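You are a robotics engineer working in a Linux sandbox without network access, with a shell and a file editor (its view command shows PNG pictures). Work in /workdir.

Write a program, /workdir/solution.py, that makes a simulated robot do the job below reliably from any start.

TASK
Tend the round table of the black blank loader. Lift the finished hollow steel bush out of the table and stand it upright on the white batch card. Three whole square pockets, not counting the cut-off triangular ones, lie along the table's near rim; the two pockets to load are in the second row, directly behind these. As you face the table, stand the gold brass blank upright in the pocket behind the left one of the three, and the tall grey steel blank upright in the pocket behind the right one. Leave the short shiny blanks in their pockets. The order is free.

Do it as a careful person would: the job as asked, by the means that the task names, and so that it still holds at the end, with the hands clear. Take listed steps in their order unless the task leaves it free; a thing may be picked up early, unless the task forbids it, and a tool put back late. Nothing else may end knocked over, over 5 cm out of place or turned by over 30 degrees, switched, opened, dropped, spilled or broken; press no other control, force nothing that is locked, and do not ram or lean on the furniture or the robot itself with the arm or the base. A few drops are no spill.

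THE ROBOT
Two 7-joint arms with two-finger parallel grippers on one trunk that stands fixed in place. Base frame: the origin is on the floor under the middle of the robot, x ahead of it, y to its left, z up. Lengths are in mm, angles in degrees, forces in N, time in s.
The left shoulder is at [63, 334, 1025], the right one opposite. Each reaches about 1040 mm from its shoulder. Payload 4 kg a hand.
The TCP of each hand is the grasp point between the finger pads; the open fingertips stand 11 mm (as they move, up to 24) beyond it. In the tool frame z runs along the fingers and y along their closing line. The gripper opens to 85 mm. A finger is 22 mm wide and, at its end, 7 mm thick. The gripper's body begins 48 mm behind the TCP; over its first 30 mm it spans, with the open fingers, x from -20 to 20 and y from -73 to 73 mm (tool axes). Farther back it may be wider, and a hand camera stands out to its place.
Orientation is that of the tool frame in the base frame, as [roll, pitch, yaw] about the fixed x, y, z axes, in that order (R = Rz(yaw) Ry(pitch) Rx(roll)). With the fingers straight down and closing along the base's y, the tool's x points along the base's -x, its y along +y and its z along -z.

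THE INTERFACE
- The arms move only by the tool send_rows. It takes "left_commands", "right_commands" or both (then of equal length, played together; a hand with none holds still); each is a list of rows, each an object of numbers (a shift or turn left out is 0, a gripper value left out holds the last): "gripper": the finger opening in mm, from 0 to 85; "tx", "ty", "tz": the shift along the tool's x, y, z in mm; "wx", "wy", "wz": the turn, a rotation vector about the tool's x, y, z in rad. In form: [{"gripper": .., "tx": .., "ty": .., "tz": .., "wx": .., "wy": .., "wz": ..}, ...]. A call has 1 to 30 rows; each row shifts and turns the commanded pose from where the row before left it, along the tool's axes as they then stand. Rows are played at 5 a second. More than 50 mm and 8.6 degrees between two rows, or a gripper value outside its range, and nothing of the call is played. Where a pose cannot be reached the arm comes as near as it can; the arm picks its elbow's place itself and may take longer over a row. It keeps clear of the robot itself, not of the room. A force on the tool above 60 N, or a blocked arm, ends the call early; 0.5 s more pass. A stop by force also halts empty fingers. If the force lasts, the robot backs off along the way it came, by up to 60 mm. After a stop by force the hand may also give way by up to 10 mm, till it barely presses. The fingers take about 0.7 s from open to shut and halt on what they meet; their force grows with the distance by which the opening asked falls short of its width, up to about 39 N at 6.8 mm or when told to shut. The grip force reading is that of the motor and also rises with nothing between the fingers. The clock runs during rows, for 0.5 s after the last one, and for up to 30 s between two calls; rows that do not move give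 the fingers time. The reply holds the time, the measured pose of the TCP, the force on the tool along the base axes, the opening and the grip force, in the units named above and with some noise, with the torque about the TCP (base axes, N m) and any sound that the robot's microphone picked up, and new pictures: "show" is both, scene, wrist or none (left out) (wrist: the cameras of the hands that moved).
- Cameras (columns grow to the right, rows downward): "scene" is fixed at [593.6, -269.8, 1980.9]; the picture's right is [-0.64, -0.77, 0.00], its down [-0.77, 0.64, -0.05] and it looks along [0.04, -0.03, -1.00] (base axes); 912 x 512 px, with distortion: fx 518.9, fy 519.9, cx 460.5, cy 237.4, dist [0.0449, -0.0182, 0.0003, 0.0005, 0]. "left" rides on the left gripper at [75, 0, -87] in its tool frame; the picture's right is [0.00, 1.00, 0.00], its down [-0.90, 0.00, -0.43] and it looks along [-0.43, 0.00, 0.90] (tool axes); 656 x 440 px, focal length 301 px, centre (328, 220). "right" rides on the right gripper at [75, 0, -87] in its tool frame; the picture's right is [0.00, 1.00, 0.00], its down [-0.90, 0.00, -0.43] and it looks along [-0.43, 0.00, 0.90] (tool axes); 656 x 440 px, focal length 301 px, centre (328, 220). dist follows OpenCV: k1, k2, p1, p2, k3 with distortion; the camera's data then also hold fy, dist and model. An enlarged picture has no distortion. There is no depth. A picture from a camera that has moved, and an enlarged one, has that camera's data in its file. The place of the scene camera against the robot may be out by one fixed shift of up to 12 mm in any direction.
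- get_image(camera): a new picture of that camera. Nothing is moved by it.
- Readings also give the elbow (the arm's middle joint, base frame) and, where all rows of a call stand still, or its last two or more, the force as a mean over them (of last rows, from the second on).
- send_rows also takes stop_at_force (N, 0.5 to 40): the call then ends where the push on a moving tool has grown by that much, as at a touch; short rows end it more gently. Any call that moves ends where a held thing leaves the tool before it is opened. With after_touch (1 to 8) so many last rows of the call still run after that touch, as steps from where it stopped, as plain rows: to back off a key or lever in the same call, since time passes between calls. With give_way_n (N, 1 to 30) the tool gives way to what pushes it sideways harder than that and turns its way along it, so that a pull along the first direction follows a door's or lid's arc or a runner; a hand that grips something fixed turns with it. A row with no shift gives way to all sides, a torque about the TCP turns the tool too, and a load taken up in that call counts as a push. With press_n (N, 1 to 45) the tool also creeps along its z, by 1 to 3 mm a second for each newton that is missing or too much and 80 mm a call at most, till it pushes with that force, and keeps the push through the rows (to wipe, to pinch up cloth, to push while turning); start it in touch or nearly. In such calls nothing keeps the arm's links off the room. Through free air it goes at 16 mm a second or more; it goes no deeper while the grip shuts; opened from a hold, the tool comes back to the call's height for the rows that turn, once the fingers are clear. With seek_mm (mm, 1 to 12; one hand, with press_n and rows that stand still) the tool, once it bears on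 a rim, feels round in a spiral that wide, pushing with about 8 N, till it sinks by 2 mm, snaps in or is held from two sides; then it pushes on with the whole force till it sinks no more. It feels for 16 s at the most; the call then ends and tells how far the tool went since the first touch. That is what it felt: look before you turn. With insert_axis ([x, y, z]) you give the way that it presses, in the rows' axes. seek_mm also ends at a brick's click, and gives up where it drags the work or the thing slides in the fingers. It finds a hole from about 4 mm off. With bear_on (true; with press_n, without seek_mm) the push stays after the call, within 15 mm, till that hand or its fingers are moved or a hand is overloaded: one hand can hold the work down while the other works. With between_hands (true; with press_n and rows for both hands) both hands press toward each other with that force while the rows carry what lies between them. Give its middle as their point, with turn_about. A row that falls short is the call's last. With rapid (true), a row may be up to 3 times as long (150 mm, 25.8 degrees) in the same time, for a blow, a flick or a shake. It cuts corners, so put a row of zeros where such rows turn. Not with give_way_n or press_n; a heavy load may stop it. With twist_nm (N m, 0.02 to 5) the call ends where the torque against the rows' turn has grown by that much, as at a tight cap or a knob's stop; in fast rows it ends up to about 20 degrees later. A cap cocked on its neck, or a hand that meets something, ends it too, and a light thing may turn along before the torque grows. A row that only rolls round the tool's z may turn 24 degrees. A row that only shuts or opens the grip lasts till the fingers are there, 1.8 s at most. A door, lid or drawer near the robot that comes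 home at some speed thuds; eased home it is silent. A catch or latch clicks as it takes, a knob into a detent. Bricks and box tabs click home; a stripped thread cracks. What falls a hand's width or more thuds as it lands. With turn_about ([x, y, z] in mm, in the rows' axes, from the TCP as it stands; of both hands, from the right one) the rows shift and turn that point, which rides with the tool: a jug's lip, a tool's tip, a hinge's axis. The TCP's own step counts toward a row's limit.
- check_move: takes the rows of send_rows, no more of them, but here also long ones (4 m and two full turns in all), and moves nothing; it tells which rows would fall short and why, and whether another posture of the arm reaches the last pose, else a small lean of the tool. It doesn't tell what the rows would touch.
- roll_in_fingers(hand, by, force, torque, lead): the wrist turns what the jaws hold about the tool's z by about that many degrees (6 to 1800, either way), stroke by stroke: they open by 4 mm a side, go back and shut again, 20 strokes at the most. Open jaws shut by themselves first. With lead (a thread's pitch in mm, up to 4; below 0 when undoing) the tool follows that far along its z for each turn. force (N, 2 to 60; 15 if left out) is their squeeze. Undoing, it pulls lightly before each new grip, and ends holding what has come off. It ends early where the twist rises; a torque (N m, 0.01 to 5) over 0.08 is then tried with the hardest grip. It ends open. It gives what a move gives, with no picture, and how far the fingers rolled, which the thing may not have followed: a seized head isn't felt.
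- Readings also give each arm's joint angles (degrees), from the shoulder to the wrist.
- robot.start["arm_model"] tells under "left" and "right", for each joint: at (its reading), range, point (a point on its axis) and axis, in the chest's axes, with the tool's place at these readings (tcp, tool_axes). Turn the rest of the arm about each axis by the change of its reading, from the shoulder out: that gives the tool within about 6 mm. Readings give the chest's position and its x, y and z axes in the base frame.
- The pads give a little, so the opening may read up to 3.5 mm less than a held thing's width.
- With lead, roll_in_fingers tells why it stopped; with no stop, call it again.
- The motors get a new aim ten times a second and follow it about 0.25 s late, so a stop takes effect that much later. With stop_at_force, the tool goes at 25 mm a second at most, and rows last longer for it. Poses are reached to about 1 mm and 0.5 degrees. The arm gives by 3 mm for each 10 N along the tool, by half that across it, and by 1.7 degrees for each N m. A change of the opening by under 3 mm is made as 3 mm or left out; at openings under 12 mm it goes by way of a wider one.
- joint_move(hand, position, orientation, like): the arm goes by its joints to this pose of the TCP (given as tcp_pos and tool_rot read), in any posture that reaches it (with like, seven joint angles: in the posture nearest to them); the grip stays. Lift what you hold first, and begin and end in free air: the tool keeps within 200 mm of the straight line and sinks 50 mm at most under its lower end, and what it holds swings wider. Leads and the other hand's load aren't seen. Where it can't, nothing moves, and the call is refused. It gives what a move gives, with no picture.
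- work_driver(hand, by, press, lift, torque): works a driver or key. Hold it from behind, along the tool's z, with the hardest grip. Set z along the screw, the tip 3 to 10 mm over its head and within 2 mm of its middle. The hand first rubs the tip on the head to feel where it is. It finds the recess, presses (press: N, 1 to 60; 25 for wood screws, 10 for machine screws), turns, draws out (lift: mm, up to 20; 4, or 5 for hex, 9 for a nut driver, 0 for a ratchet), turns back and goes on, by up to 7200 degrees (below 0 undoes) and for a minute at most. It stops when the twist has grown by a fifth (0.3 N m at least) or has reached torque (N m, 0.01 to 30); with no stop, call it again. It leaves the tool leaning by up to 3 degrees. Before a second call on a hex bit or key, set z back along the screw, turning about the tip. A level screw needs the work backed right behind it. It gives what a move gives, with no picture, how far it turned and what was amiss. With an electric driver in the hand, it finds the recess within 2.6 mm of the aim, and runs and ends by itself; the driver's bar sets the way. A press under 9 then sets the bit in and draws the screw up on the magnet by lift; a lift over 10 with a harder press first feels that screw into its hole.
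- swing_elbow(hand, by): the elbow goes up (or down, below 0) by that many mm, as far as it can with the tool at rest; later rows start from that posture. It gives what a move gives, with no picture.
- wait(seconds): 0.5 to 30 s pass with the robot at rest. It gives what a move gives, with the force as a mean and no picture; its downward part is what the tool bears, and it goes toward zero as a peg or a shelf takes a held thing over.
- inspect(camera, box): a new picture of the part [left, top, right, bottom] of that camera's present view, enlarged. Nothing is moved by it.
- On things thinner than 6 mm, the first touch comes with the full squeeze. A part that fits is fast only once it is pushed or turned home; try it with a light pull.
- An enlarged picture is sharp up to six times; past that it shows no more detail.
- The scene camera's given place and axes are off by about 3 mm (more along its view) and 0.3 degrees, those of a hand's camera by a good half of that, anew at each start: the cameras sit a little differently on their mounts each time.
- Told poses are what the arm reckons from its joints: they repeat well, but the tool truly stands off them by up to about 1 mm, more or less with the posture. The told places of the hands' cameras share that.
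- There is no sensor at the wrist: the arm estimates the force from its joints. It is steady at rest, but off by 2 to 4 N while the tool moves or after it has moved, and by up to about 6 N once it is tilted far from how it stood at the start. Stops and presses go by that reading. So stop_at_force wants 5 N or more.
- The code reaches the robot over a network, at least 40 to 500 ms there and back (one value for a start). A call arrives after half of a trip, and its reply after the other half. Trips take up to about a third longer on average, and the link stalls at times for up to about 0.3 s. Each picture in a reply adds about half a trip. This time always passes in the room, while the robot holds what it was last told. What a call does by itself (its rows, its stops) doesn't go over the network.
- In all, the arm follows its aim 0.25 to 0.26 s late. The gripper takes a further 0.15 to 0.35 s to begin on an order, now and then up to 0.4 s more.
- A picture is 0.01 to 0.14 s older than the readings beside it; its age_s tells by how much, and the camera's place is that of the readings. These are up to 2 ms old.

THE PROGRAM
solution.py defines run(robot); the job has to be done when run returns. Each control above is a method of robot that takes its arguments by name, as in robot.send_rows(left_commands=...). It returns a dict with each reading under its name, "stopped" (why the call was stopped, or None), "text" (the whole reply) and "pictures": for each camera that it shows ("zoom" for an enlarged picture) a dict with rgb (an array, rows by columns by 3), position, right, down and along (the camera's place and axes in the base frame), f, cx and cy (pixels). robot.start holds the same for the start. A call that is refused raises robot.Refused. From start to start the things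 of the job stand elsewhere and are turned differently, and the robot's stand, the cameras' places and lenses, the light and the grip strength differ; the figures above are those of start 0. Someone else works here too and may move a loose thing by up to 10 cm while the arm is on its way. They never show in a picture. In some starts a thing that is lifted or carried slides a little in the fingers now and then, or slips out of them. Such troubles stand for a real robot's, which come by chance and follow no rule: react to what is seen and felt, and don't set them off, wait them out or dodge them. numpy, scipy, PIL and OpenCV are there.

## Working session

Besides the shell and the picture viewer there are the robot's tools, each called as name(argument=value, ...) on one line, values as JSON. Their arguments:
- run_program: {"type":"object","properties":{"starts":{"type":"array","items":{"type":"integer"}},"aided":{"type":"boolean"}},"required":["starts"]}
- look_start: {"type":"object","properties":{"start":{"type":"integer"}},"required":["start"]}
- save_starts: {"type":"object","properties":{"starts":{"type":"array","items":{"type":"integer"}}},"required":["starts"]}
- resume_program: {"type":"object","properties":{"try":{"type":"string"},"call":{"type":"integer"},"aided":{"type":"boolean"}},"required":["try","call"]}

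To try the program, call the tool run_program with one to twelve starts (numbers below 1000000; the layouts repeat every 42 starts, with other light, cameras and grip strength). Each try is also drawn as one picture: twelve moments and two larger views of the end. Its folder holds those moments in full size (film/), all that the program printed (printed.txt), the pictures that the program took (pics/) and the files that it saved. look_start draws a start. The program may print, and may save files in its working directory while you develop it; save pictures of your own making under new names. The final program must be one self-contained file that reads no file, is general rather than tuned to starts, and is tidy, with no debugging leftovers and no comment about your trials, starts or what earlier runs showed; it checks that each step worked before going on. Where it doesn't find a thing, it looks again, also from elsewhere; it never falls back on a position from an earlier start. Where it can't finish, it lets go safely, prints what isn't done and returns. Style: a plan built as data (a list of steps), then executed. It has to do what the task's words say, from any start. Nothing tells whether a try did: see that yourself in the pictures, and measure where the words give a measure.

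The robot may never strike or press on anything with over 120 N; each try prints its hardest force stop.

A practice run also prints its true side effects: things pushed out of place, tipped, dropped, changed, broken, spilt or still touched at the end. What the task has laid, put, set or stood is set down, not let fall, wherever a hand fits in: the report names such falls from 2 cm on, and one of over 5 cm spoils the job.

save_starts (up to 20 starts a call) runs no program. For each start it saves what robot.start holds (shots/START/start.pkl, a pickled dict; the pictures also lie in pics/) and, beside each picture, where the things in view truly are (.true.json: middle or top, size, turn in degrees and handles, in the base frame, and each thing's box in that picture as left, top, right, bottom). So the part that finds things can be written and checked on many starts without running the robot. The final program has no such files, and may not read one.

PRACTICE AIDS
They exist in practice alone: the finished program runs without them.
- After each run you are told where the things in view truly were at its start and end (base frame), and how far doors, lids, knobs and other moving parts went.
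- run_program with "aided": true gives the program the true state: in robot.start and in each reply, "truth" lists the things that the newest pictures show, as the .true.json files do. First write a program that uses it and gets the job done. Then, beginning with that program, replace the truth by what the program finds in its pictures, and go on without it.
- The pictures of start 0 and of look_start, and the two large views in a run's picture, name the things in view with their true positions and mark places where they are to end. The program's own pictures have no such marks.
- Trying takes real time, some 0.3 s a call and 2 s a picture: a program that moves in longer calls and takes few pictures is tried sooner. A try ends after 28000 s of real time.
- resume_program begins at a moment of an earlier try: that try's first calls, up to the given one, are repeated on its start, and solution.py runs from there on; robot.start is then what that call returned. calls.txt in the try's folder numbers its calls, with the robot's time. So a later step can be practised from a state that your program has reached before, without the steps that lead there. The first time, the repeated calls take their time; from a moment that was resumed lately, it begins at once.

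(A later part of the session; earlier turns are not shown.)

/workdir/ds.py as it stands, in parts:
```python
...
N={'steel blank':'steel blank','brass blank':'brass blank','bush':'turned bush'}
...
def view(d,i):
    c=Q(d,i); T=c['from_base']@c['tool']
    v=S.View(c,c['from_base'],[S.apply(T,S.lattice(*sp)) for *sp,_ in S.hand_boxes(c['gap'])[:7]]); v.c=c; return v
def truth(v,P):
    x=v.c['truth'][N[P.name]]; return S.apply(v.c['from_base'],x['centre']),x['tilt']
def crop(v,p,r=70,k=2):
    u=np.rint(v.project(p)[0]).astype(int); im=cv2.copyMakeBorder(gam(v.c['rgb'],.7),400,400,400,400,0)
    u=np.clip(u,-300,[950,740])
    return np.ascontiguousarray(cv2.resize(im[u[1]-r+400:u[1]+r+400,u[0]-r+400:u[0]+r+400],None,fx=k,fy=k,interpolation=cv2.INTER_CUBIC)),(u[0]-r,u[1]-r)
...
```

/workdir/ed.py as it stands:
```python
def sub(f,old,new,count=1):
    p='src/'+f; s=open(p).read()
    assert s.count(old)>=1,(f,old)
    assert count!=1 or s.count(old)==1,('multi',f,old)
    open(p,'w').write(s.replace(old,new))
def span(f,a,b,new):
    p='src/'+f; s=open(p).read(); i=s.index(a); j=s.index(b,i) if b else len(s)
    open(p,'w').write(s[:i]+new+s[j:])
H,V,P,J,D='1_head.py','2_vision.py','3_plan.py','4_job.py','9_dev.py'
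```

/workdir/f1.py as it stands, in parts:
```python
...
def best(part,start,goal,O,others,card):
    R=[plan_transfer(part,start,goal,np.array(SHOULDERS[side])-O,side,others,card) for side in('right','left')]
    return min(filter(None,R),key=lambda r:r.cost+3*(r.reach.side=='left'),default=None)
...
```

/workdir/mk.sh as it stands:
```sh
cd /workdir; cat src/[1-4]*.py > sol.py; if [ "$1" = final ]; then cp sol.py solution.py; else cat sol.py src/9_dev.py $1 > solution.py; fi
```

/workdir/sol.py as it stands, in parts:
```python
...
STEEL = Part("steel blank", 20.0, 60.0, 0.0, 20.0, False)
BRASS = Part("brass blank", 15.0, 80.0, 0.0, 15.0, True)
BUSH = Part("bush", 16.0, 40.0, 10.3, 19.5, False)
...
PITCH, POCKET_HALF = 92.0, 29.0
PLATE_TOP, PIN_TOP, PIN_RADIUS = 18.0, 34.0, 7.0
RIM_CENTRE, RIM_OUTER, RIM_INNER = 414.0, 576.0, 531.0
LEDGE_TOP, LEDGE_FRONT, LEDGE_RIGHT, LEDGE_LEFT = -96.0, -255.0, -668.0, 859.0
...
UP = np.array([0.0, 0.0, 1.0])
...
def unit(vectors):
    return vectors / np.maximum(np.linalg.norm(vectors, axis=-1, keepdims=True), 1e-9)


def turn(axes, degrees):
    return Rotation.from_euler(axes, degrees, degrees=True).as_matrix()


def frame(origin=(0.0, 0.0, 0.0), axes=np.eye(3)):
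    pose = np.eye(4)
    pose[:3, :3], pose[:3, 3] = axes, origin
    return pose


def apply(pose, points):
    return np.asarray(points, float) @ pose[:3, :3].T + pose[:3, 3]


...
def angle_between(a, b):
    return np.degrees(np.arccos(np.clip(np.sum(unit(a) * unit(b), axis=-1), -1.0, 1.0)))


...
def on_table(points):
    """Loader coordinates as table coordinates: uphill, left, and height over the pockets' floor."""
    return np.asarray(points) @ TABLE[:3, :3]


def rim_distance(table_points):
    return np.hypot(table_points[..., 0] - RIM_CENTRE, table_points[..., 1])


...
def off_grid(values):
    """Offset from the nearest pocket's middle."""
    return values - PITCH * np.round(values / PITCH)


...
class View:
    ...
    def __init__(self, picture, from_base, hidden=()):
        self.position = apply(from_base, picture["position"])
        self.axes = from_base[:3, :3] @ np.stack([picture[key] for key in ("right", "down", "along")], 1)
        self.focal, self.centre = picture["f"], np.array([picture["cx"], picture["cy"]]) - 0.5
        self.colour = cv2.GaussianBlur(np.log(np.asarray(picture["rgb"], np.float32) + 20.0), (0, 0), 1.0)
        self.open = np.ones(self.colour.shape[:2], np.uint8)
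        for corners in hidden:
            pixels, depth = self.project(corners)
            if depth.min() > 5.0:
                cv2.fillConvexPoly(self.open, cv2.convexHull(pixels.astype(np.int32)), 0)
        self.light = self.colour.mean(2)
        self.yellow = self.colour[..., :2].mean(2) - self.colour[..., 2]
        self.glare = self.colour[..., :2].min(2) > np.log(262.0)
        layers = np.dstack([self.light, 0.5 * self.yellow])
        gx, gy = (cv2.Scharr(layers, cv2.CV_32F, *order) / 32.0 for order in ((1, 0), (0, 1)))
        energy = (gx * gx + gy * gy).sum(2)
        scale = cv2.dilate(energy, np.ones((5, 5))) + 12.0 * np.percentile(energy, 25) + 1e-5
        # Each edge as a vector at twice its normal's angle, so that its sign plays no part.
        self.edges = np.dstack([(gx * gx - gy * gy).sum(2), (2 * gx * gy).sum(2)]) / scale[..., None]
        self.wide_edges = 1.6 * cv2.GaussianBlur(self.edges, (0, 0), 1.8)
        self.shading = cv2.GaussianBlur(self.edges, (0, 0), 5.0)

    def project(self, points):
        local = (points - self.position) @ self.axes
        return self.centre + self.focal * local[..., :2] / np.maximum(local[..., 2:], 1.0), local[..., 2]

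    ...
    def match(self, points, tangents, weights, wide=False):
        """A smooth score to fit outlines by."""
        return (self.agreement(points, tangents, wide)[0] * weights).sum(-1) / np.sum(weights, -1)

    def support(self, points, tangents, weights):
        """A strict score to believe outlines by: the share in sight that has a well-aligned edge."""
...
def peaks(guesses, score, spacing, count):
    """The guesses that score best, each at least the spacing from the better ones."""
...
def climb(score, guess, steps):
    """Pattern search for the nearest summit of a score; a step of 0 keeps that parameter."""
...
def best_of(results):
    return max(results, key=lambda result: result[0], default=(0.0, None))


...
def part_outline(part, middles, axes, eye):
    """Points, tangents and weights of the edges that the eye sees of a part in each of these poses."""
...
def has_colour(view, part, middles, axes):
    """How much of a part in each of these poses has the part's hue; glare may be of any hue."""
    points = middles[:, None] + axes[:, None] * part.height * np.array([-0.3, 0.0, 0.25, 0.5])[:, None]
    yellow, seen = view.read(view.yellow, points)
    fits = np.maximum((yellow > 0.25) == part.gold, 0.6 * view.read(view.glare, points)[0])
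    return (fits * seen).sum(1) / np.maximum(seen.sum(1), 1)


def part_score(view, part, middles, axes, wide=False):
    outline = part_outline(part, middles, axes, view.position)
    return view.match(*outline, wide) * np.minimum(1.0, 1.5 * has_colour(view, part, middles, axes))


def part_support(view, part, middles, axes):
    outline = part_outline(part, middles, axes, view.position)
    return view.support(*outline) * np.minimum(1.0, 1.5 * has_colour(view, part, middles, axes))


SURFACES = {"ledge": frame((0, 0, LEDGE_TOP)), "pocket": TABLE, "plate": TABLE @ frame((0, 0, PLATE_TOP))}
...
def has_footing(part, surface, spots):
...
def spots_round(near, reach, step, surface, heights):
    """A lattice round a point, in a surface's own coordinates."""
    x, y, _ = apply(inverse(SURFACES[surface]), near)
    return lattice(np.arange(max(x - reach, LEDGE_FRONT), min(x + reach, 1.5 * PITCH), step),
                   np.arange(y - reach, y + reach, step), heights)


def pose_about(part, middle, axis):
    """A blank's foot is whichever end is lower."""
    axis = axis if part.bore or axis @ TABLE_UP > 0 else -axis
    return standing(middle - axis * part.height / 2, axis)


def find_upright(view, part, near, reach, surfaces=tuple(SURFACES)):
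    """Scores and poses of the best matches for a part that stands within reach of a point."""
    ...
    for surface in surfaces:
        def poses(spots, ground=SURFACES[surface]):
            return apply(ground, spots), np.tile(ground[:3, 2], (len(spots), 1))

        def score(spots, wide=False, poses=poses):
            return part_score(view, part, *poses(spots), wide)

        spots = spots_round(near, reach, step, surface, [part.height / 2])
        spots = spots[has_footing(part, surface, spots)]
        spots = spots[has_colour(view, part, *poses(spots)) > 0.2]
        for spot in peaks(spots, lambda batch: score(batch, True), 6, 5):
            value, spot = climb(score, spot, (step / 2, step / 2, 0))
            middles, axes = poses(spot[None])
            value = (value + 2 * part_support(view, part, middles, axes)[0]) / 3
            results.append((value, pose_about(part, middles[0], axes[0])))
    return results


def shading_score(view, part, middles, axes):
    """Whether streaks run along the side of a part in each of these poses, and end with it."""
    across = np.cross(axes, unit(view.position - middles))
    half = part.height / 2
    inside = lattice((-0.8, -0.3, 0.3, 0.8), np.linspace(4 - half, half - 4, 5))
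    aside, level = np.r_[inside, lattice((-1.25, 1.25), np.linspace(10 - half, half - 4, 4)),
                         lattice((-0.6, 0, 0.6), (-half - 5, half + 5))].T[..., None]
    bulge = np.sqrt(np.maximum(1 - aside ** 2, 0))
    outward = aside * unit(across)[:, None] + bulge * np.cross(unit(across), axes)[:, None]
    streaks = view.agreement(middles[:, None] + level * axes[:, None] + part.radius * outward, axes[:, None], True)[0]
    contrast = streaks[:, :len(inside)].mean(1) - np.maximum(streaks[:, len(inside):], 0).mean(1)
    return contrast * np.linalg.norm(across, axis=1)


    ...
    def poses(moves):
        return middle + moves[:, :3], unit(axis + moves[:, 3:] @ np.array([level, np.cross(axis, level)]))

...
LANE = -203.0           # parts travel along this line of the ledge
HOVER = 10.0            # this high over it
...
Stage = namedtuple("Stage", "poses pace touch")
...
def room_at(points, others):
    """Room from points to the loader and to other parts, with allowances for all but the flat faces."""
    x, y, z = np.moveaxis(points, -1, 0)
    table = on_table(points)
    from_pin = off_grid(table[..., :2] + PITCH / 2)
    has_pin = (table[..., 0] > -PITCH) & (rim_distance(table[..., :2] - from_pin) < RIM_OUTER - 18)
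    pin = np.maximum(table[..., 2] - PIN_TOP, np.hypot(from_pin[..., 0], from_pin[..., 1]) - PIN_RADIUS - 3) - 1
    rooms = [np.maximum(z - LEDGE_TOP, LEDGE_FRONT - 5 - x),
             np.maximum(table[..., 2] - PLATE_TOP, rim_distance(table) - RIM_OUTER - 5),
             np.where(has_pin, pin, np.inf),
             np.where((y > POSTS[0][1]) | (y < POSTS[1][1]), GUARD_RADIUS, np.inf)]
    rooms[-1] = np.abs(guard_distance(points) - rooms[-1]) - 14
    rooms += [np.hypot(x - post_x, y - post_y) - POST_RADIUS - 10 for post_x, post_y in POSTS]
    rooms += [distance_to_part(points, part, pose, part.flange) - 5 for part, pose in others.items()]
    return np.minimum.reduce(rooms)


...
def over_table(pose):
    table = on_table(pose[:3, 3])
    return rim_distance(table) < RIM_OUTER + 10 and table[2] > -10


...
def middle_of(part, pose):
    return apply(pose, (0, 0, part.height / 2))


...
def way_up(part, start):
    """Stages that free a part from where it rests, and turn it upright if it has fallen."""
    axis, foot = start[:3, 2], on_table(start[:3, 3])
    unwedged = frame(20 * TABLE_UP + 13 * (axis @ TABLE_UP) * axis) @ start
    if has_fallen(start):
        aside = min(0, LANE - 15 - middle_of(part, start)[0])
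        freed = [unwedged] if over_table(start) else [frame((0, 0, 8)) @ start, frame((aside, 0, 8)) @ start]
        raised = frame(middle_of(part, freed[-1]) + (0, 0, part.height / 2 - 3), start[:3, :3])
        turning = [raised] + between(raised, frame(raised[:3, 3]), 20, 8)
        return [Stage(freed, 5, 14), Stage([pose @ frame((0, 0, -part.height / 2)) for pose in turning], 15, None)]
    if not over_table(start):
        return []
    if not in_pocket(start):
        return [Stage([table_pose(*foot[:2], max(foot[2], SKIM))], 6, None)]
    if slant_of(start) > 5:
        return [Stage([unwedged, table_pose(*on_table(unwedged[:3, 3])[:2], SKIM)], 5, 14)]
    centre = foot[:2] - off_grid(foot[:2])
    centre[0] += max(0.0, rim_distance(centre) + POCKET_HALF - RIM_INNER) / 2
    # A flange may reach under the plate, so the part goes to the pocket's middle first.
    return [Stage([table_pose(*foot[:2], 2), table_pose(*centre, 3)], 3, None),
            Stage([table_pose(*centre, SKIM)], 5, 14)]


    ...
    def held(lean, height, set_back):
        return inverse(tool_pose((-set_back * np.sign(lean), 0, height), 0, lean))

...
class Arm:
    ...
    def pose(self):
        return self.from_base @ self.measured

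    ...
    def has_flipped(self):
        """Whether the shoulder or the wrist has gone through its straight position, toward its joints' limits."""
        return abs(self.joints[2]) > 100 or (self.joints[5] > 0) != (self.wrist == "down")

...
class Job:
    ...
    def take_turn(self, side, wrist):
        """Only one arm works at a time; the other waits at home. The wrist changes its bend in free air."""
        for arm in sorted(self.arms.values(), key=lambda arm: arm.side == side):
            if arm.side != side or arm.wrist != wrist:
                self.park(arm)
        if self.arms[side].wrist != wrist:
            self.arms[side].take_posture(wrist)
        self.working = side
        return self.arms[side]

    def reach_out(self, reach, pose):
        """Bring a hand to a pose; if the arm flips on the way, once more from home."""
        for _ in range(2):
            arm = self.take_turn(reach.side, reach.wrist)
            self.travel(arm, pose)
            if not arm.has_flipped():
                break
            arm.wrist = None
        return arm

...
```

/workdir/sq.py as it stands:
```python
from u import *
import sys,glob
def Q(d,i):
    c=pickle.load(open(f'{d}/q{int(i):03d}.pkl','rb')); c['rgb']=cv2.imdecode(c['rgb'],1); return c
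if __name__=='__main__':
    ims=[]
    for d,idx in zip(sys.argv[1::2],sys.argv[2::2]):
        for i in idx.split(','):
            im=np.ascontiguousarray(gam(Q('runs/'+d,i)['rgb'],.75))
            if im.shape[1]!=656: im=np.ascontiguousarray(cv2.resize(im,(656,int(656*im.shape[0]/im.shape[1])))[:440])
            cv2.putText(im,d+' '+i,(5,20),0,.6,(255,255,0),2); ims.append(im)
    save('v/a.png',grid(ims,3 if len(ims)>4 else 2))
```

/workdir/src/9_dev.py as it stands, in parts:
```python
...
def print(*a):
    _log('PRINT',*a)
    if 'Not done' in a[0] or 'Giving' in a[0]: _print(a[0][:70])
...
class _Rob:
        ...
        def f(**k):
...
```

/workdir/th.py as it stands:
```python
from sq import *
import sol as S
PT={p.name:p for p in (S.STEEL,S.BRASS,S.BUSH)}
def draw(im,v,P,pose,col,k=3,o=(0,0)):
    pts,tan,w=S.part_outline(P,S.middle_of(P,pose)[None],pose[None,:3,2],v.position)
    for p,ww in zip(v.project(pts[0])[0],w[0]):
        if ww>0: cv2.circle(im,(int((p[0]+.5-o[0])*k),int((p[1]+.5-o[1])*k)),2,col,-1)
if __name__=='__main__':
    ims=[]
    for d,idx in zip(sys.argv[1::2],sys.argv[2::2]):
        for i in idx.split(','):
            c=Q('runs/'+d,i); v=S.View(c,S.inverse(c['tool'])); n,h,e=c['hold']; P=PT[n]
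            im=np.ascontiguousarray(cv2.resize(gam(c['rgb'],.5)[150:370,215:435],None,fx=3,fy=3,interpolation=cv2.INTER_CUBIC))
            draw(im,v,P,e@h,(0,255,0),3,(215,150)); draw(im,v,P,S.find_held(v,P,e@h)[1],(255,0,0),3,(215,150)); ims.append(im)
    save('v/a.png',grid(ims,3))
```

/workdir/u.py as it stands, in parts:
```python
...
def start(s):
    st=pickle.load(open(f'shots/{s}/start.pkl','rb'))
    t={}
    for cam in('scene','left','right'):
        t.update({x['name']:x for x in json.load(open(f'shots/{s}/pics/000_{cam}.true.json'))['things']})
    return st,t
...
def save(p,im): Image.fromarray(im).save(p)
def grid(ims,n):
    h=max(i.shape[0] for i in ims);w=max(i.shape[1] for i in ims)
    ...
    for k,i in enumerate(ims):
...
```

```bash
cd /workdir && sh() { awk -v a=$2 -v b=$3 '$1>=a && $1<=b' runs/$1/log.txt | grep -v plan_tr | sed 's/ el \[[^]]*\]//; s/  */ /g' | cut -c1-150; echo; }; sh 012_start46 518 528; sh 012_start46 605 617; sh 012_start48 454 462; sh 012_start50 556 600
```

```text
 518.8 #311 r send 2 [-261.5 226.8 25.6] az -20 ln 56 g 50.4 F [ 3.4 -1.1 1.8] q [ 69 29 17 125 -98 -46 35] 
 518.8 CHOSE brass blank right up [-205.8 203.4 -96. ] [ 0. 92. 0.] 8.7
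 519.9 #312 r send 1 [-269.8 226.2 25.3] az -20 ln 56 g 50.4 F [ 3.1 -2.2 1. ] q [ 70 29 17 126 -98 -46 34] 
 519.9 find_upright pic 104 bush 115 0.14 [-122.2 -209.2 -76. ] ax [0. 0. 1.] err [ 78.1 115.2 0. ] (0.1s)
 519.9 find_upright pic 104 brass blank 15 0.63 [-205.6 203.1 -56. ] ax [0. 0. 1.] err [-1.5 2.3 0. ] (0.0s)
 521.7 #314 r send 5 [-244.5 216.2 -28.9] az -20 ln 56 g 50.4 F [ 2.1 -1. -0.2] q [ 66 38 18 126 -86 -42 20] 
 521.7 find_upright pic 105 bush 115 0.00 (0.0s)
 521.7 find_upright pic 105 brass blank 15 0.65 [-205.9 203.5 -56. ] ax [0. 0. 1.] err [-1.8 2.7 0. ] (0.0s)
 525.0 #316 r send 9 [-211.4 205.9 -52. ] az -20 ln 56 g 50.4 F [ 1.5 -0.1 1.9] q [ 62 43 20 124 -78 -39 13] 
 525.0 find_upright pic 106 bush 115 0.00 (0.0s)
 525.0 find_upright pic 106 brass blank 15 0.28 [-205.9 202.8 -56. ] ax [0. 0. 1.] err [-1.8 2. 0. ] (0.1s)
 525.0 find_upright pic 106 brass blank 130 0.28 [-205.9 202.8 -56. ] ax [0. 0. 1.] err [-1.8 2. 0. ] (0.1s)
 527.8 #318 r send 10 [-270.7 227.3 24.7] az -20 ln 56 g 50.4 F [ 3.2 -0.9 0.1] q [ 71 29 18 126 -98 -46 34] 
 527.8 PRINT brass blank to the left pocket: the brass blank is not where it was

 605.9 #365 r send 4 [-80.2 111.5 50.5] az -4 ln 71 g 29.7 F [ 1.8 -0.9 -5.1] q [ 31 36 18 128 -20 -51 -6] HELDERR [ 1.7 -0.4 -1.2] tilt 15/15 
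 605.9 find_held pic 121 0.85 d [ 0.1 -0.8 -0.4] ang 0.2 (0.3s)
 608.1 #367 r send 6 [-45.9 91.5 59. ] az -0 ln 71 g 29.7 F [ 1.3 -0.5 -2.6] q [ 22 36 17 123 -6 -48 -8] HELDERR [ 2.1 -0.2 -1.8] tilt 15/15 
 608.1 find_held pic 122 0.85 d [-0.1 -0.5 -1.1] ang 0.2 (0.3s)
 609.7 #369 r send 3 [-23.6 91.5 65.3] az 0 ln 71 g 29.7 F [ 1.5 0.1 -2.1] q [ 21 36 17 119 -5 -44 -8] HELDERR [ 2. 0.6 -1.1] tilt 15/15 
 609.7 find_held pic 123 0.86 d [-0.4 -0.4 -0.9] ang 0.2 (0.3s)
 613.0 #371 r send 11 [-17. 92.4 41.5] az 0 ln 71 g 29.7 F [ 2.2 -0.3 -1.3] q [ 21 40 16 118 -5 -48 -9] HELDERR [ 2.3 -0.3 -1.4] tilt 15/15 STOP : the
 613.0 find_held pic 124 0.79 d [ 0.2 -0.7 -0.8] ang 0.2 (0.3s)
 614.6 #373 r send 1 [-17.2 92. 41.6] az 0 ln 71 g 50.1 F [ 3.1 -0.7 1.1] q [ 21 40 16 118 -5 -48 -9] HELDERR [ 2.4 1.1 -1.5] tilt 15/15 
 616.9 #374 r send 9 [-89.6 91.4 101.1] az 0 ln 71 g 50.1 F [2.8 1.1 1. ] q [ 24 27 18 129 -8 -45 -5] 
 616.9 find_card pic 125 0.00 (0.0s)
 616.9 find_upright pic 125 bush 115 0.00 (0.0s)
 616.9 find_upright pic 125 brass blank 15 0.56 [-10.9 93.9 38.5] ax [-0.3 -0. 1. ] err [-3.5 0.7 -0.5] (0.0s)
 616.9 find_upright pic 125 brass blank 130 0.56 [-10.9 93.9 38.5] ax [-0.3 -0. 1. ] err [-3.6 0.7 -0.5] (0.1s)
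 616.9 PRINT brass blank to the left pocket: the brass blank is not where it was

 454.1 #227 r send 9 [-175.2 124.9 -63.7] az -33 ln 38 g 52.5 F [ 0.6 -0.3 -1.3] q [ 48 39 38 117 49 10 -83] 
 454.1 find_upright pic 86 brass blank 115 0.00 (0.0s)
 454.1 fit_tumbled pic 86 bush 0.71 [-168.4 118.7 -78.3] ax [-1. 0.3 -0.1] err [ 0.4 -2.2 -0.3]
 456.8 #229 r send 1 [-175.5 125. -63.8] az -33 ln 38 g 38.5 F [ 0.3 -0.2 -0.8] q [ 48 39 37 117 49 10 -83] 
 456.8 find_held pic 87 0.54 d [-2.4 1.4 1.1] ang 0.0 (0.2s)
 459.0 MOVED turned bush [-168. 117. -78.] [-171. 110. -78.] 96 -113.0
 459.0 #231 r send 1 [-175.5 124.9 -63.8] az -33 ln 38 g 51.4 F [ 0.3 -0.2 -0.9] q [ 48 39 38 117 49 10 -83] 
 461.8 #232 r send 10 [-214.7 150.2 30.2] az -33 ln 38 g 51.4 F [ 2. 0.1 -1.9] q [ 51 22 31 116 43 29 -74] 
 461.8 PRINT bush to the ledge: the fingers did not close on the bush
 461.8 CHOSE bush right down [-149.3 113. -76.2] [-203. 125. -96.] 25.3
 461.8 find_upright pic 88 brass blank 115 0.00 (0.0s)
 461.8 fit_tumbled pic 88 bush 0.78 [-169.7 114.3 -78.3] ax [-0.9 0.3 -0.1] err [ 1.1 -1.6 -0.3]

 557.7 #288 r send 6 [-219. -228.9 -53.7] az 40 ln 56 g 31.7 F [ 0.5 2.9 -4. ] q [-59 51 -5 93 119 -64 139] HELDERR [4.2 1.4 2.6] tilt 1/0 
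 557.7 find_held pic 108 0.79 d [1.5 0.1 1.4] ang 0.0 (0.3s)
 560.4 #290 r send 6 [-221.5 -313.2 -54.1] az 25 ln 56 g 31.7 F [ 2. 1.6 -2.9] q [-64 51 -3 92 112 -59 137] HELDERR [4.1 2.4 2. ] tilt 1/0 
 560.4 find_held pic 109 0.67 d [-0. -0.1 -0.1] ang 0.0 (0.4s)
 562.2 #292 r send 2 [-221.6 -336. -54.7] az 25 ln 56 g 31.7 F [ 1.8 2.7 -3.5] q [-64 53 -2 87 114 -62 134] HELDERR [3.9 1.7 2.6] tilt 1/0 
 562.2 find_held pic 110 0.67 d [ 1. -0.2 0.1] ang 0.0 (0.4s)
 565.1 #294 r send 6 [-221.9 -335.5 -66. ] az 25 ln 56 g 31.7 F [ 0.6 2.5 -0.6] q [-64 54 -3 87 113 -62 135] HELDERR [4.7 1.8 1.9] tilt 1/0 STOP the f
 565.1 find_held pic 111 0.74 d [2. 0. 1.3] ang 0.0 (0.4s)
 567.1 #296 r send 1 [-221.9 -335.5 -65.9] az 25 ln 56 g 52.0 F [ 0.8 2.5 -0.4] q [-64 54 -3 87 113 -62 135] HELDERR [4.7 1.8 1.8] tilt 0/0 
 569.8 #297 r send 10 [-279. -362.6 10.5] az 25 ln 56 g 52.0 F [ 0.9 2.1 -2.1] q [-69 47 0 86 119 -71 129] 
 569.8 find_card pic 112 0.29 [-126.1 -273.5] err [ 65.6 -791.2 1. ] (0.0s)
 569.8 find_upright pic 112 brass blank 115 0.00 (0.0s)
 569.8 find_upright pic 112 bush 15 0.51 [-206.7 -327.5 -76. ] ax [0. 0. 1.] err [-0.6 1.2 0. ] (0.1s)
 569.8 find_upright pic 112 bush 130 0.52 [-206.8 -327.6 -76. ] ax [0. 0. 1.] err [-0.6 1.1 0. ] (0.7s)
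 569.8 PRINT bush to the ledge: the bush is not where it was
 573.7 #299 r send 10 [-246.4 -210.6 72.5] az 26 ln 43 g 52.0 F [ 1.6 2.9 -1.1] q [-59 25 -9 102 131 -53 174] 
 576.6 #300 r send 10 [-213.9 -59.5 135.9] az 6 ln 39 g 52.0 F [ 0.8 2.3 -0.2] q [-76 13 -64 112 174 -26 176] 
 577.5 #301 r send 4 [-212.8 -56.6 136.9] az 7 ln 39 g 52.0 F [ 0.5 3. -1.8] q [-76 13 -65 112 174 -26 176] 
 577.5 FORCED fell short
 578.4 #302 r send 4 [-212.6 -53.4 138.2] az 6 ln 39 g 52.0 F [0.1 2.8 1. ] q [-76 13 -65 112 174 -26 176] 
 578.4 FORCED fell short
 579.3 #303 r send 4 [-211.3 -50.7 139.2] az 7 ln 39 g 52.0 F [ 0.8 1.9 -1.1] q [-76 13 -65 112 174 -26 176] 
 579.3 FORCED fell short
 579.3 PRINT bush to the ledge: the right arm did not get where it was sent
 580.2 #304 r send 7 [-217.1 -46.4 146.5] az 6 ln 40 g 52.0 F [0.9 3.5 0.2] q [-81 11 -70 113 174 -26 176] 
 580.2 FORCED fell short
 582.7 #305 r send 7 [-336.3 1.4 283. ] az 6 ln 40 g 52.0 F [2.7 3. 1.7] q [-170 21 -160 106 175 -55 170] 
 597.5 #306 r join 0 [-337. 2.4 284.1] az -0 ln 50 g 52.0 F [ 1. 4.7 -1.4] q [ -1 -27 6 117 -5 40 10] 
 599.7 #307 r send 7 [-199.9 -0.3 159.6] az -0 ln 42 g 52.0 F [1.6 2.5 0. ] q [ 3 1 10 115 -12 22 17] 
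```

```bash
cd /workdir && cat > sc.py <<'EOF'
import sys,re,numpy as np,collections
T=collections.defaultdict(list);F=collections.defaultdict(list)
for d in sys.argv[1:]:
    for l in open(d+'/log.txt'):
        m=re.search(r'find_(?:upright|part) pic (\d+) (\w+)\D* r?(\d+) (\S+) \[.*err \[(.*)\]',l)
        if m and 'LY' not in l:
            e=np.linalg.norm([float(x) for x in m.group(5).split()])
            (T if e<6 else F if e>25 else collections.defaultdict(list))[m.group(2)].append((float(m.group(4)),d[5:],int(m.group(1)),int(m.group(3))))
for k in T:
    s=np.array([x[0] for x in T[k]]); print(k,len(s),'pct',np.percentile(s,[2,10,25,50,90]).round(2),'low',sorted(set(T[k]))[:8]); print('   false',sorted(set(F[k]))[::-1][:5])
EOF
python sc.py runs/010_*; python sc.py runs/012_*; python sq.py 012_start46 104,106,125 012_start50 112
```

```text
bush 176 pct [0.57 0.68 0.75 0.81 0.86] low [(0.3, '010_start13', 83, 15), (0.51, '010_start28', 83, 115), (0.55, '010_start2', 123, 130), (0.56, '010_start2', 123, 15), (0.58, '010_start2', 175, 15), (0.58, '010_start7', 62, 115), (0.6, '010_start2', 122, 15), (0.6, '010_start2', 176, 15)]
   false [(0.57, '010_start28', 82, 115), (0.42, '010_start0', 164, 330), (0.4, '010_start0', 51, 330), (0.39, '010_start0', 178, 330), (0.38, '010_start0', 181, 330)]
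brass 146 pct [0.28 0.6  0.74 0.79 0.83] low [(0.2, '010_start2', 22, 115), (0.2, '010_start5', 18, 115), (0.24, '010_start8', 18, 115), (0.28, '010_start5', 5, 115), (0.28, '010_start7', 45, 115), (0.31, '010_start5', 80, 330), (0.42, '010_start5', 17, 115), (0.43, '010_start8', 17, 115)]
   false [(0.29, '010_start2', 141, 330), (0.26, '010_start28', 75, 130), (0.23, '010_start24', 16, 115), (0.22, '010_start2', 200, 330), (0.22, '010_start2', 81, 330)]
steel 126 pct [0.68 0.75 0.79 0.83 0.86] low [(0.61, '010_start24', 53, 15), (0.62, '010_start8', 18, 15), (0.68, '010_start5', 20, 15), (0.68, '010_start8', 16, 15), (0.69, '010_start8', 17, 15), (0.7, '010_start13', 6, 15), (0.74, '010_start17', 45, 15), (0.74, '010_start2', 3, 330)]
   false [(0.4, '010_start0', 2, 330), (0.37, '010_start2', 2, 330), (0.37, '010_start17', 18, 330), (0.36, '010_start9', 2, 330), (0.36, '010_start28', 2, 330)]
bush 180 pct [0.5  0.63 0.73 0.79 0.86] low [(0.27, '012_start65', 60, 85), (0.41, '012_start54', 95, 115), (0.45, '012_start54', 106, 115), (0.49, '012_start48', 156, 115), (0.51, '012_start50', 112, 15), (0.52, '012_start50', 112, 130), (0.56, '012_start66', 112, 330), (0.59, '012_start66', 127, 330)]
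   false [(0.44, '012_start49', 79, 330), (0.42, '012_start49', 101, 330), (0.4, '012_start47', 137, 330), (0.4, '012_start47', 57, 330), (0.39, '012_start65', 52, 330)]
brass 220 pct [0.32 0.62 0.71 0.78 0.83] low [(0.2, '012_start54', 6, 115), (0.23, '012_start59', 19, 115), (0.24, '012_start65', 71, 115), (0.28, '012_start46', 106, 15), (0.28, '012_start46', 106, 130), (0.38, '012_start47', 6, 115), (0.38, '012_start47', 13, 115), (0.42, '012_start46', 107, 330)]
   false [(0.65, '012_start49', 42, 115), (0.37, '012_start64', 102, 85), (0.33, '012_start64', 96, 330), (0.33, '012_start46', 88, 85), (0.32, '012_start64', 102, 85)]
steel 156 pct [0.53 0.65 0.77 0.82 0.87] low [(0.5, '012_start65', 8, 15), (0.51, '012_start65', 8, 130), (0.53, '012_start66', 41, 15), (0.53, '012_start66', 41, 130), (0.54, '012_start64', 15, 130), (0.56, '012_start64', 15, 15), (0.57, '012_start64', 6, 15), (0.58, '012_start64', 6, 130)]
   false [(0.41, '012_start59', 118, 330), (0.39, '012_start59', 132, 85), (0.38, '012_start66', 23, 330), (0.38, '012_start59', 68, 330), (0.38, '012_start58', 42, 85)]
```

View /workdir/v/a.png

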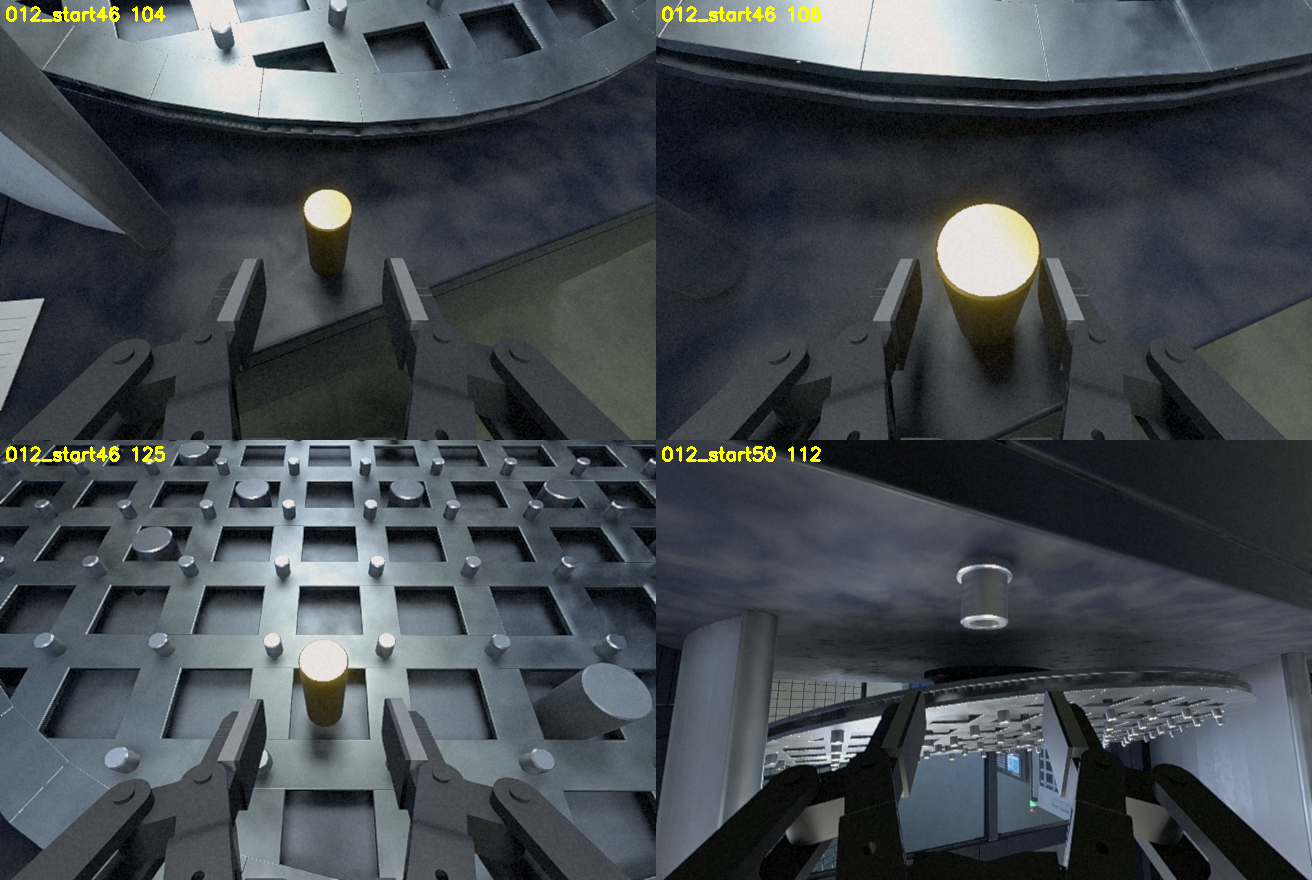

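```bash
cd /workdir && cat > t5.py <<'EOF'
from ds import *
ims=[]
for d,i,n in (('012_start46',106,'brass blank'),('012_start46',125,'brass blank'),('012_start65',8,'steel blank'),('012_start64',15,'steel blank'),('012_start64',6,'steel blank'),('012_start49',42,'brass blank')):
    v=view('runs/'+d,i); P=PT[n]; c,t=truth(v,P); sc,pose=S.best_of(S.find_upright(v,P,c,15 if i!=42 else 115)); m=S.middle_of(P,pose)
    u=np.rint(v.project(S.apply(pose,(0,0,P.height)))[0]).astype(int); o=S.part_outline(P,m[None],pose[None,:3,2],v.position)
    print(d,i,round(sc,2),m-c,'col',S.has_colour(v,P,m[None],pose[None,:3,2]),'match %.2f sup %.2f'%(v.match(*o)[0],v.support(*o)[0]),v.c['rgb'][min(u[1],439),min(u[0],655)],np.percentile(v.c['rgb'].reshape(-1,3),99.9,axis=0))
    im,o=crop(v,m,80,3); draw(im,v,P,pose,(255,0,0),3,o); ims.append(im)
save('v/a.png',grid(ims,3))
EOF
python t5.py
```

```text
012_start46 106 0.28 [-1.8  1.9  0. ] col [0.2] match 0.48 sup 0.90 [221 214 211] [233. 227. 224.]
012_start46 125 0.56 [-3.5  0.8 -0.5] col [0.5] match 0.45 sup 0.90 [224 219 215] [228. 222. 221.]
012_start65 8 0.5 [-2.1  0.3  0. ] col [1.] match 0.33 sup 0.58 [ 96 112 120] [117. 134. 155.]
012_start64 15 0.56 [-1.4 -0.3  0. ] col [1.] match 0.31 sup 0.68 [70 83 93] [204. 221. 226.]
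012_start64 6 0.57 [-0.9 -1.3  0. ] col [1.] match 0.31 sup 0.71 [ 79  95 105] [137. 144. 175.]
012_start49 42 0.65 [ 6.6 33.   0. ] col [1.] match 0.45 sup 0.75 [65 59 22] [254. 255. 255.]
```

View /workdir/v/a.png

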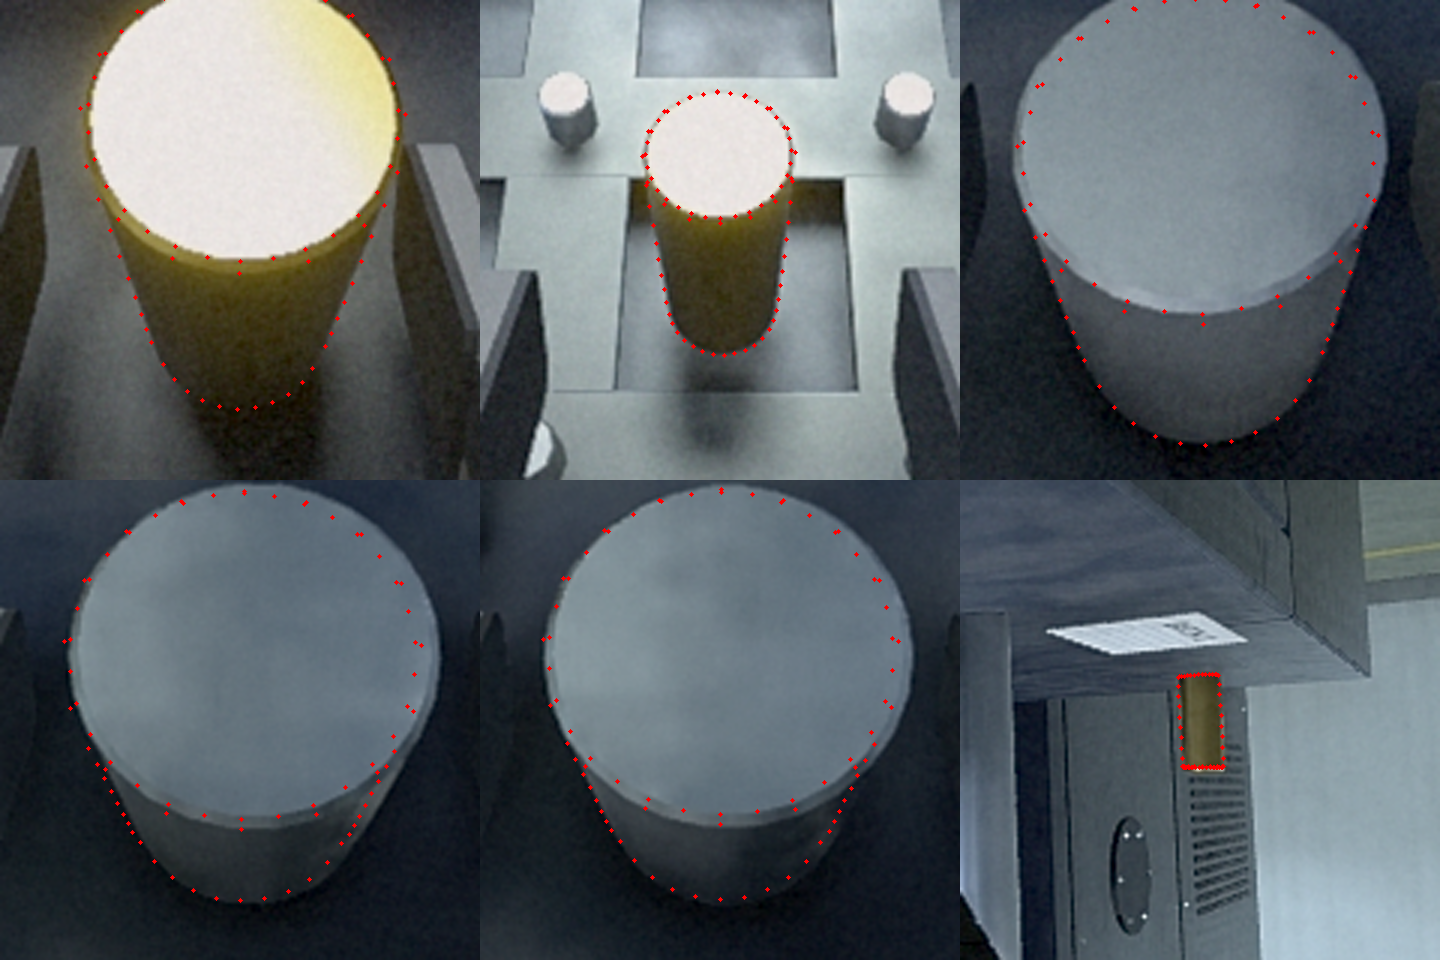

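```bash
cd /workdir && cat > e5.py <<'EOF'
from ed import *
sub(V,"np.log(262.0)","np.log(195.0)")
span(V,'''        def poses(spots, ground=SURFACES[surface]):''','def shading_score','''        def poses(spots, ground=SURFACES[surface]):
            """A spot's fourth value, if it has one, is how much nearer the camera sits than it is told to."""
            middles = apply(ground, spots[:, :3])
            nearer = np.clip(spots[:, 3:], -6, 6).sum(1, keepdims=True)
            return middles + nearer * unit(view.position - middles), np.tile(ground[:3, 2], (len(spots), 1))

        def score(spots, wide=False, poses=poses):
            return part_score(view, part, *poses(spots), wide)

        spots = spots_round(near, reach, step, surface, [part.height / 2])
        spots = spots[has_footing(part, surface, spots)]
        spots = spots[has_colour(view, part, *poses(spots)) > 0.2]
        for spot in peaks(spots, lambda batch: score(batch, True), 6, 5):
            value, spot = best_of(climb(score, np.r_[spot, nearer], (step / 2, step / 2, 0, 1)) for nearer in (-2, 2))
            value = (value + 2 * part_support(view, part, *poses(spot[None]))[0]) / 3
            middles, axes = poses(spot[None, :3])
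            results.append((value, pose_about(part, middles[0], axes[0])))
    return results


''')
sub(H,"PLATE_TOP, PIN_TOP, PIN_RADIUS = 18.0, 34.0, 7.0","UNDERSIDE, PLATE_TOP, PIN_TOP, PIN_RADIUS = -8.0, 18.0, 34.0, 7.0")
sub(P,"             np.maximum(table[..., 2] - PLATE_TOP, rim_distance(table) - RIM_OUTER - 5),\n","             np.maximum.reduce([height - PLATE_TOP, UNDERSIDE - 3 - height, rim_distance(table) - RIM_OUTER - 5]),\n")
sub(P,'''    table = on_table(points)
    from_pin = off_grid(table[..., :2] + PITCH / 2)
''','''    table = on_table(points)
    height, from_pin = table[..., 2], off_grid(table[..., :2] + PITCH / 2)
''')
sub(P,"pin = np.maximum(table[..., 2] - PIN_TOP,","pin = np.maximum(height - PIN_TOP,")
sub(P,'''    if not over_table(start):
        return []
''','''    if not over_table(start):
        under_rim = room_at(apply(start, (0, 0, part.height + HOVER)), {}) < part.radius
        return [Stage([frame((x, start[1, 3], LEDGE_TOP + 3)) for x in (start[0, 3], LANE)], 5, 14)] * int(under_rim)
''')
sub(P,"[frame((0, 0, 8)) @ start, frame((aside, 0, 8)) @ start]","[frame((x, 0, 5)) @ start for x in (0, aside)]")
sub(P,"(0, 0, part.height / 2 - 3), start","(0, 0, part.height / 2), start")
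sub(J,"            if arm.side != side or arm.wrist != wrist:","            if arm.side != side or arm.wrist != wrist or arm.has_flipped():")
sub(J,'''            if not arm.has_flipped():
                break
            arm.wrist = None
''','''            if not arm.has_flipped():
                break
''')
EOF
python e5.py && sh mk.sh && python t5.py && cat > f4.py <<'EOF'
from f3 import *
def one(a):
    part,x,y,O=a
    card=frame((-185,450,-94),turn('z',90))
    r=best(part,frame((x,y,-96)),frame((LANE,y-100,-96)),np.array(O),{},card)
    return r and '%s%s%3.0f l%2.0f %d'%(r.reach.side[0],r.reach.wrist[0],r.cost,angle_between(r.held[:3,2],-UP),r.stages[1].touch or 0)
if __name__=='__main__':
  from multiprocessing import Pool
  with Pool(2) as p:
    for part,y in((BUSH,0),(BUSH,138),(BUSH,170),(STEEL,-46),(BRASS,138)):
        xs=(-185,-175,-165,-155,-145,-135,-125)
        print(part.name,y,' | '.join('%d %12s'%(x,r or '-') for x,r in zip(xs,p.map(one,[(part,x,y,(757,-360,916)) for x in xs],1))),flush=True)
EOF
OMP_NUM_THREADS=1 python f4.py; cat t2.py | head -5; ls *.py | tr '\n' ' '
```

```text
012_start46 106 0.84 [-1.7  1.9  0. ] col [0.7] match 0.47 sup 0.87 [228 220 216] [233. 227. 224.]
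012_start46 125 0.79 [-3.4  0.8 -0.5] col [0.8] match 0.45 sup 0.90 [224 219 215] [228. 222. 221.]
012_start65 8 0.82 [-1.1  1.2  0. ] col [1.] match 0.16 sup 0.79 [ 91 106 115] [117. 134. 155.]
012_start64 15 0.82 [-0.4 -1.4  0. ] col [1.] match 0.20 sup 0.81 [63 78 88] [204. 221. 226.]
012_start64 6 0.81 [-0.8 -2.5  0. ] col [1.] match 0.21 sup 0.70 [ 80  95 106] [137. 144. 175.]
012_start49 42 0.65 [ 9.9 47.   0. ] col [1.] match 0.44 sup 0.75 [65 59 22] [254. 255. 255.]
bush 0 -185  ru 13 l56 0 | -175 ru 19 l63 14 | -165            - | -155            - | -145            - | -135            - | -125            -
bush 138 -185  lu  3 l63 0 | -175  lu  4 l63 0 | -165  lu  5 l63 0 | -155 lu  5 l63 14 | -145 lu  6 l63 14 | -135            - | -125            -
bush 170 -185  lu  2 l63 0 | -175  lu  2 l63 0 | -165  lu  3 l63 0 | -155  lu  4 l63 0 | -145 lu  4 l63 14 | -135 lu  5 l63 14 | -125            -
steel blank -46 -185  ru 11 l56 0 | -175 ru 12 l63 14 | -165 ru 16 l63 14 | -155            - | -145            - | -135            - | -125            -
brass blank 138 -185  lu  3 l63 0 | -175  lu  4 l63 0 | -165  lu  6 l63 0 | -155            - | -145 lu  8 l63 14 | -135            - | -125            -
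from sol import *
import time
np.set_printoptions(suppress=True,precision=0,linewidth=200)
def show(p,s,g,O,side,oth,card):
    t=time.time(); r=plan_transfer(p,s,g,np.array(SHOULDERS[side])-O,side,oth,card); print(p.name,side,'%.1fs'%(time.time()-t),r and (r.cost,angle_between(r.held[:3,2],-UP),inverse(r.held)[:3,3]))
a1.py a2.py base.py d1.py d2.py ds.py e1.py e2.py e3.py e4.py e5.py ed.py ev.py f1.py f2.py f3.py f4.py g1.py g2.py g3.py lg.py s1.py sc.py sh.py sol.py solution.py sq.py t1.py t2.py t3.py t5.py th.py tl.py u.py w1.py w2.py w3.py w4.py 
```

```bash
cd /workdir && cat > e6.py <<'EOF'
from ed import *
sub(P,'''        under_rim = room_at(apply(start, (0, 0, part.height + HOVER)), {}) < part.radius
        return [Stage([frame((x, start[1, 3], LEDGE_TOP + 3)) for x in (start[0, 3], LANE)], 5, 14)] * int(under_rim)
''','''        if rim_distance(on_table(apply(start, (0, 0, 60)))) > RIM_OUTER + part.flange + 3:
            return []
        return [Stage([frame((x, start[1, 3], LEDGE_TOP + 4)) for x in (start[0, 3], LANE)], 5, 14)]
''')
sub(P,'''"""Stages that free a part from where it rests, and turn it upright if it has fallen."""''','''"""Stages that free a part from a pocket or from under the rim, and turn it upright if it has fallen."""''')
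EOF
python e6.py && sh mk.sh && OMP_NUM_THREADS=1 python f4.py && cat > t6.py <<'EOF'
# upright detector over saved empty-hand pictures: true and false scores
from ds import *
import random
def one(a):
    d,i=a; c=Q(d,i)
    if c.get('hold') or c['gap']<45 or 'from_base' not in c or np.allclose(c['from_base'],np.eye(4)): return []
    v=view(d,i); out=[]
    if v.axes[2,2]>-.3: return []
    ahead=v.position+v.axes[:,2]*(v.position[2]+50)/-v.axes[2,2]
    for P in PT.values():
        if N[P.name] not in c['truth']: continue
        m,t=truth(v,P)
        for sc,p in [S.best_of([r for r in R if (np.linalg.norm(S.middle_of(P,r[1])-m)<25)==k]) for R in [S.find_upright(v,P,ahead,250)] for k in (True,False)]:
            if p is not None:
                q=S.middle_of(P,p); oth=min(np.linalg.norm(q-truth(v,X)[0]) for X in PT.values() if X!=P and N[X.name] in c['truth']) if len([X for X in PT.values() if X!=P and N[X.name] in c['truth']]) else 99
                out.append((P.name,round(sc,2),round(np.linalg.norm(q-m),1),d[5:],i,t,int(oth)))
    return out
if __name__=='__main__':
    from multiprocessing import Pool
    L=[(d,int(f[-7:-4])) for d in sys.argv[1:] for f in glob.glob(d+'/q*.pkl')]; random.seed(1); random.shuffle(L)
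    R=sum(Pool(2).map(one,L[:450],4),[])
    for n in PT:
        T=[r for r in R if r[0]==n and r[2]<6 and r[5]<17]; F=sorted([r for r in R if r[0]==n and r[2]>=6],key=lambda r:-r[1])
        print(n,len(T),np.percentile([r[1] for r in T],[2,10,25,50]).round(2),'err',np.percentile([r[2] for r in T],[50,90])); print('  ',[r[1:] for r in F[:10]])
EOF
OMP_NUM_THREADS=1 timeout 560 python t6.py runs/012_* runs/010_*
```

```text
bush 0 -185  ru 13 l56 0 | -175 ru 19 l63 14 | -165            - | -155            - | -145            - | -135            - | -125            -
bush 138 -185  lu  3 l63 0 | -175  lu  4 l63 0 | -165  lu  5 l63 0 | -155 lu  5 l63 14 | -145 lu  6 l63 14 | -135            - | -125            -
bush 170 -185  lu  2 l63 0 | -175  lu  2 l63 0 | -165  lu  3 l63 0 | -155 lu  3 l63 14 | -145 lu  4 l63 14 | -135 lu  5 l63 14 | -125            -
steel blank -46 -185  ru 11 l56 0 | -175 ru 13 l56 14 | -165            - | -155            - | -145            - | -135            - | -125            -
brass blank 138 -185  lu  3 l63 0 | -175  lu  4 l63 0 | -165  lu  6 l63 0 | -155 lu  6 l63 14 | -145            - | -135            - | -125            -
steel blank 70 [0.2 0.6 0.8 0.8] err [2.1 3.5]
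   [(np.float64(0.57), np.float64(423.7), '010_start24', 86, 15, 20), (np.float64(0.55), np.float64(296.3), '012_start49', 199, 15, 18), (np.float64(0.54), np.float64(302.7), '012_start47', 108, 15, 22), (np.float64(0.52), np.float64(296.2), '012_start49', 154, 15, 18), (np.float64(0.51), np.float64(33.4), '012_start66', 117, 15, 207), (np.float64(0.47), np.float64(36.8), '010_start12', 79, 15, 151), (np.float64(0.46), np.float64(296.1), '012_start49', 109, 15, 18), (np.float64(0.45), np.float64(39.4), '010_start28', 29, 15, 154), (np.float64(0.45), np.float64(99.1), '010_start17', 20, 0, 36), (np.float64(0.44), np.float64(233.5), '010_start2', 202, 15, 16)]
brass blank 78 [0.4 0.7 0.8 0.8] err [1.9 3.5]
   [(np.float64(0.84), np.float64(6.4), '012_start65', 7, 0, 154), (np.float64(0.71), np.float64(667.2), '012_start66', 47, 0, 10), (np.float64(0.69), np.float64(774.5), '012_start58', 55, 0, 14), (np.float64(0.68), np.float64(624.7), '010_start24', 34, 0, 11), (np.float64(0.64), np.float64(644.2), '010_start12', 23, 0, 11), (np.float64(0.62), np.float64(453.5), '010_start5', 31, 0, 12), (np.float64(0.46), np.float64(376.8), '012_start59', 20, 0, 15), (np.float64(0.4), np.float64(232.8), '010_start24', 106, 15, 21), (np.float64(0.39), np.float64(38.2), '012_start65', 7, 0, 184), (np.float64(0.37), np.float64(25.3), '010_start5', 4, 0, 212)]
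bush 67 [0.3 0.7 0.7 0.8] err [2.2 3.3]
   [(np.float64(0.65), np.float64(11.8), '012_start49', 172, 32, 187), (np.float64(0.6), np.float64(12.4), '012_start47', 108, 34, 291), (np.float64(0.59), np.float64(14.1), '012_start49', 182, 32, 188), (np.float64(0.58), np.float64(13.7), '012_start49', 210, 32, 188), (np.float64(0.52), np.float64(29.4), '012_start49', 45, 15, 182), (np.float64(0.51), np.float64(13.5), '012_start49', 154, 32, 103), (np.float64(0.51), np.float64(13.5), '012_start49', 199, 32, 188), (np.float64(0.51), np.float64(14.4), '012_start47', 146, 34, 294), (np.float64(0.5), np.float64(11.9), '012_start49', 109, 32, 282), (np.float64(0.5), np.float64(30.3), '010_start12', 20, 15, 192)]/workdir/sol.py:185: RuntimeWarning: invalid value encountered in divide
  return (self.agreement(points, tangents, wide)[0] * weights).sum(-1) / np.sum(weights, -1)
/workdir/sol.py:193: RuntimeWarning: invalid value encountered in divide
  return (found * weights).sum(-1) / np.maximum((seen * weights).sum(-1), 0.75 * np.sum(weights, -1))
```

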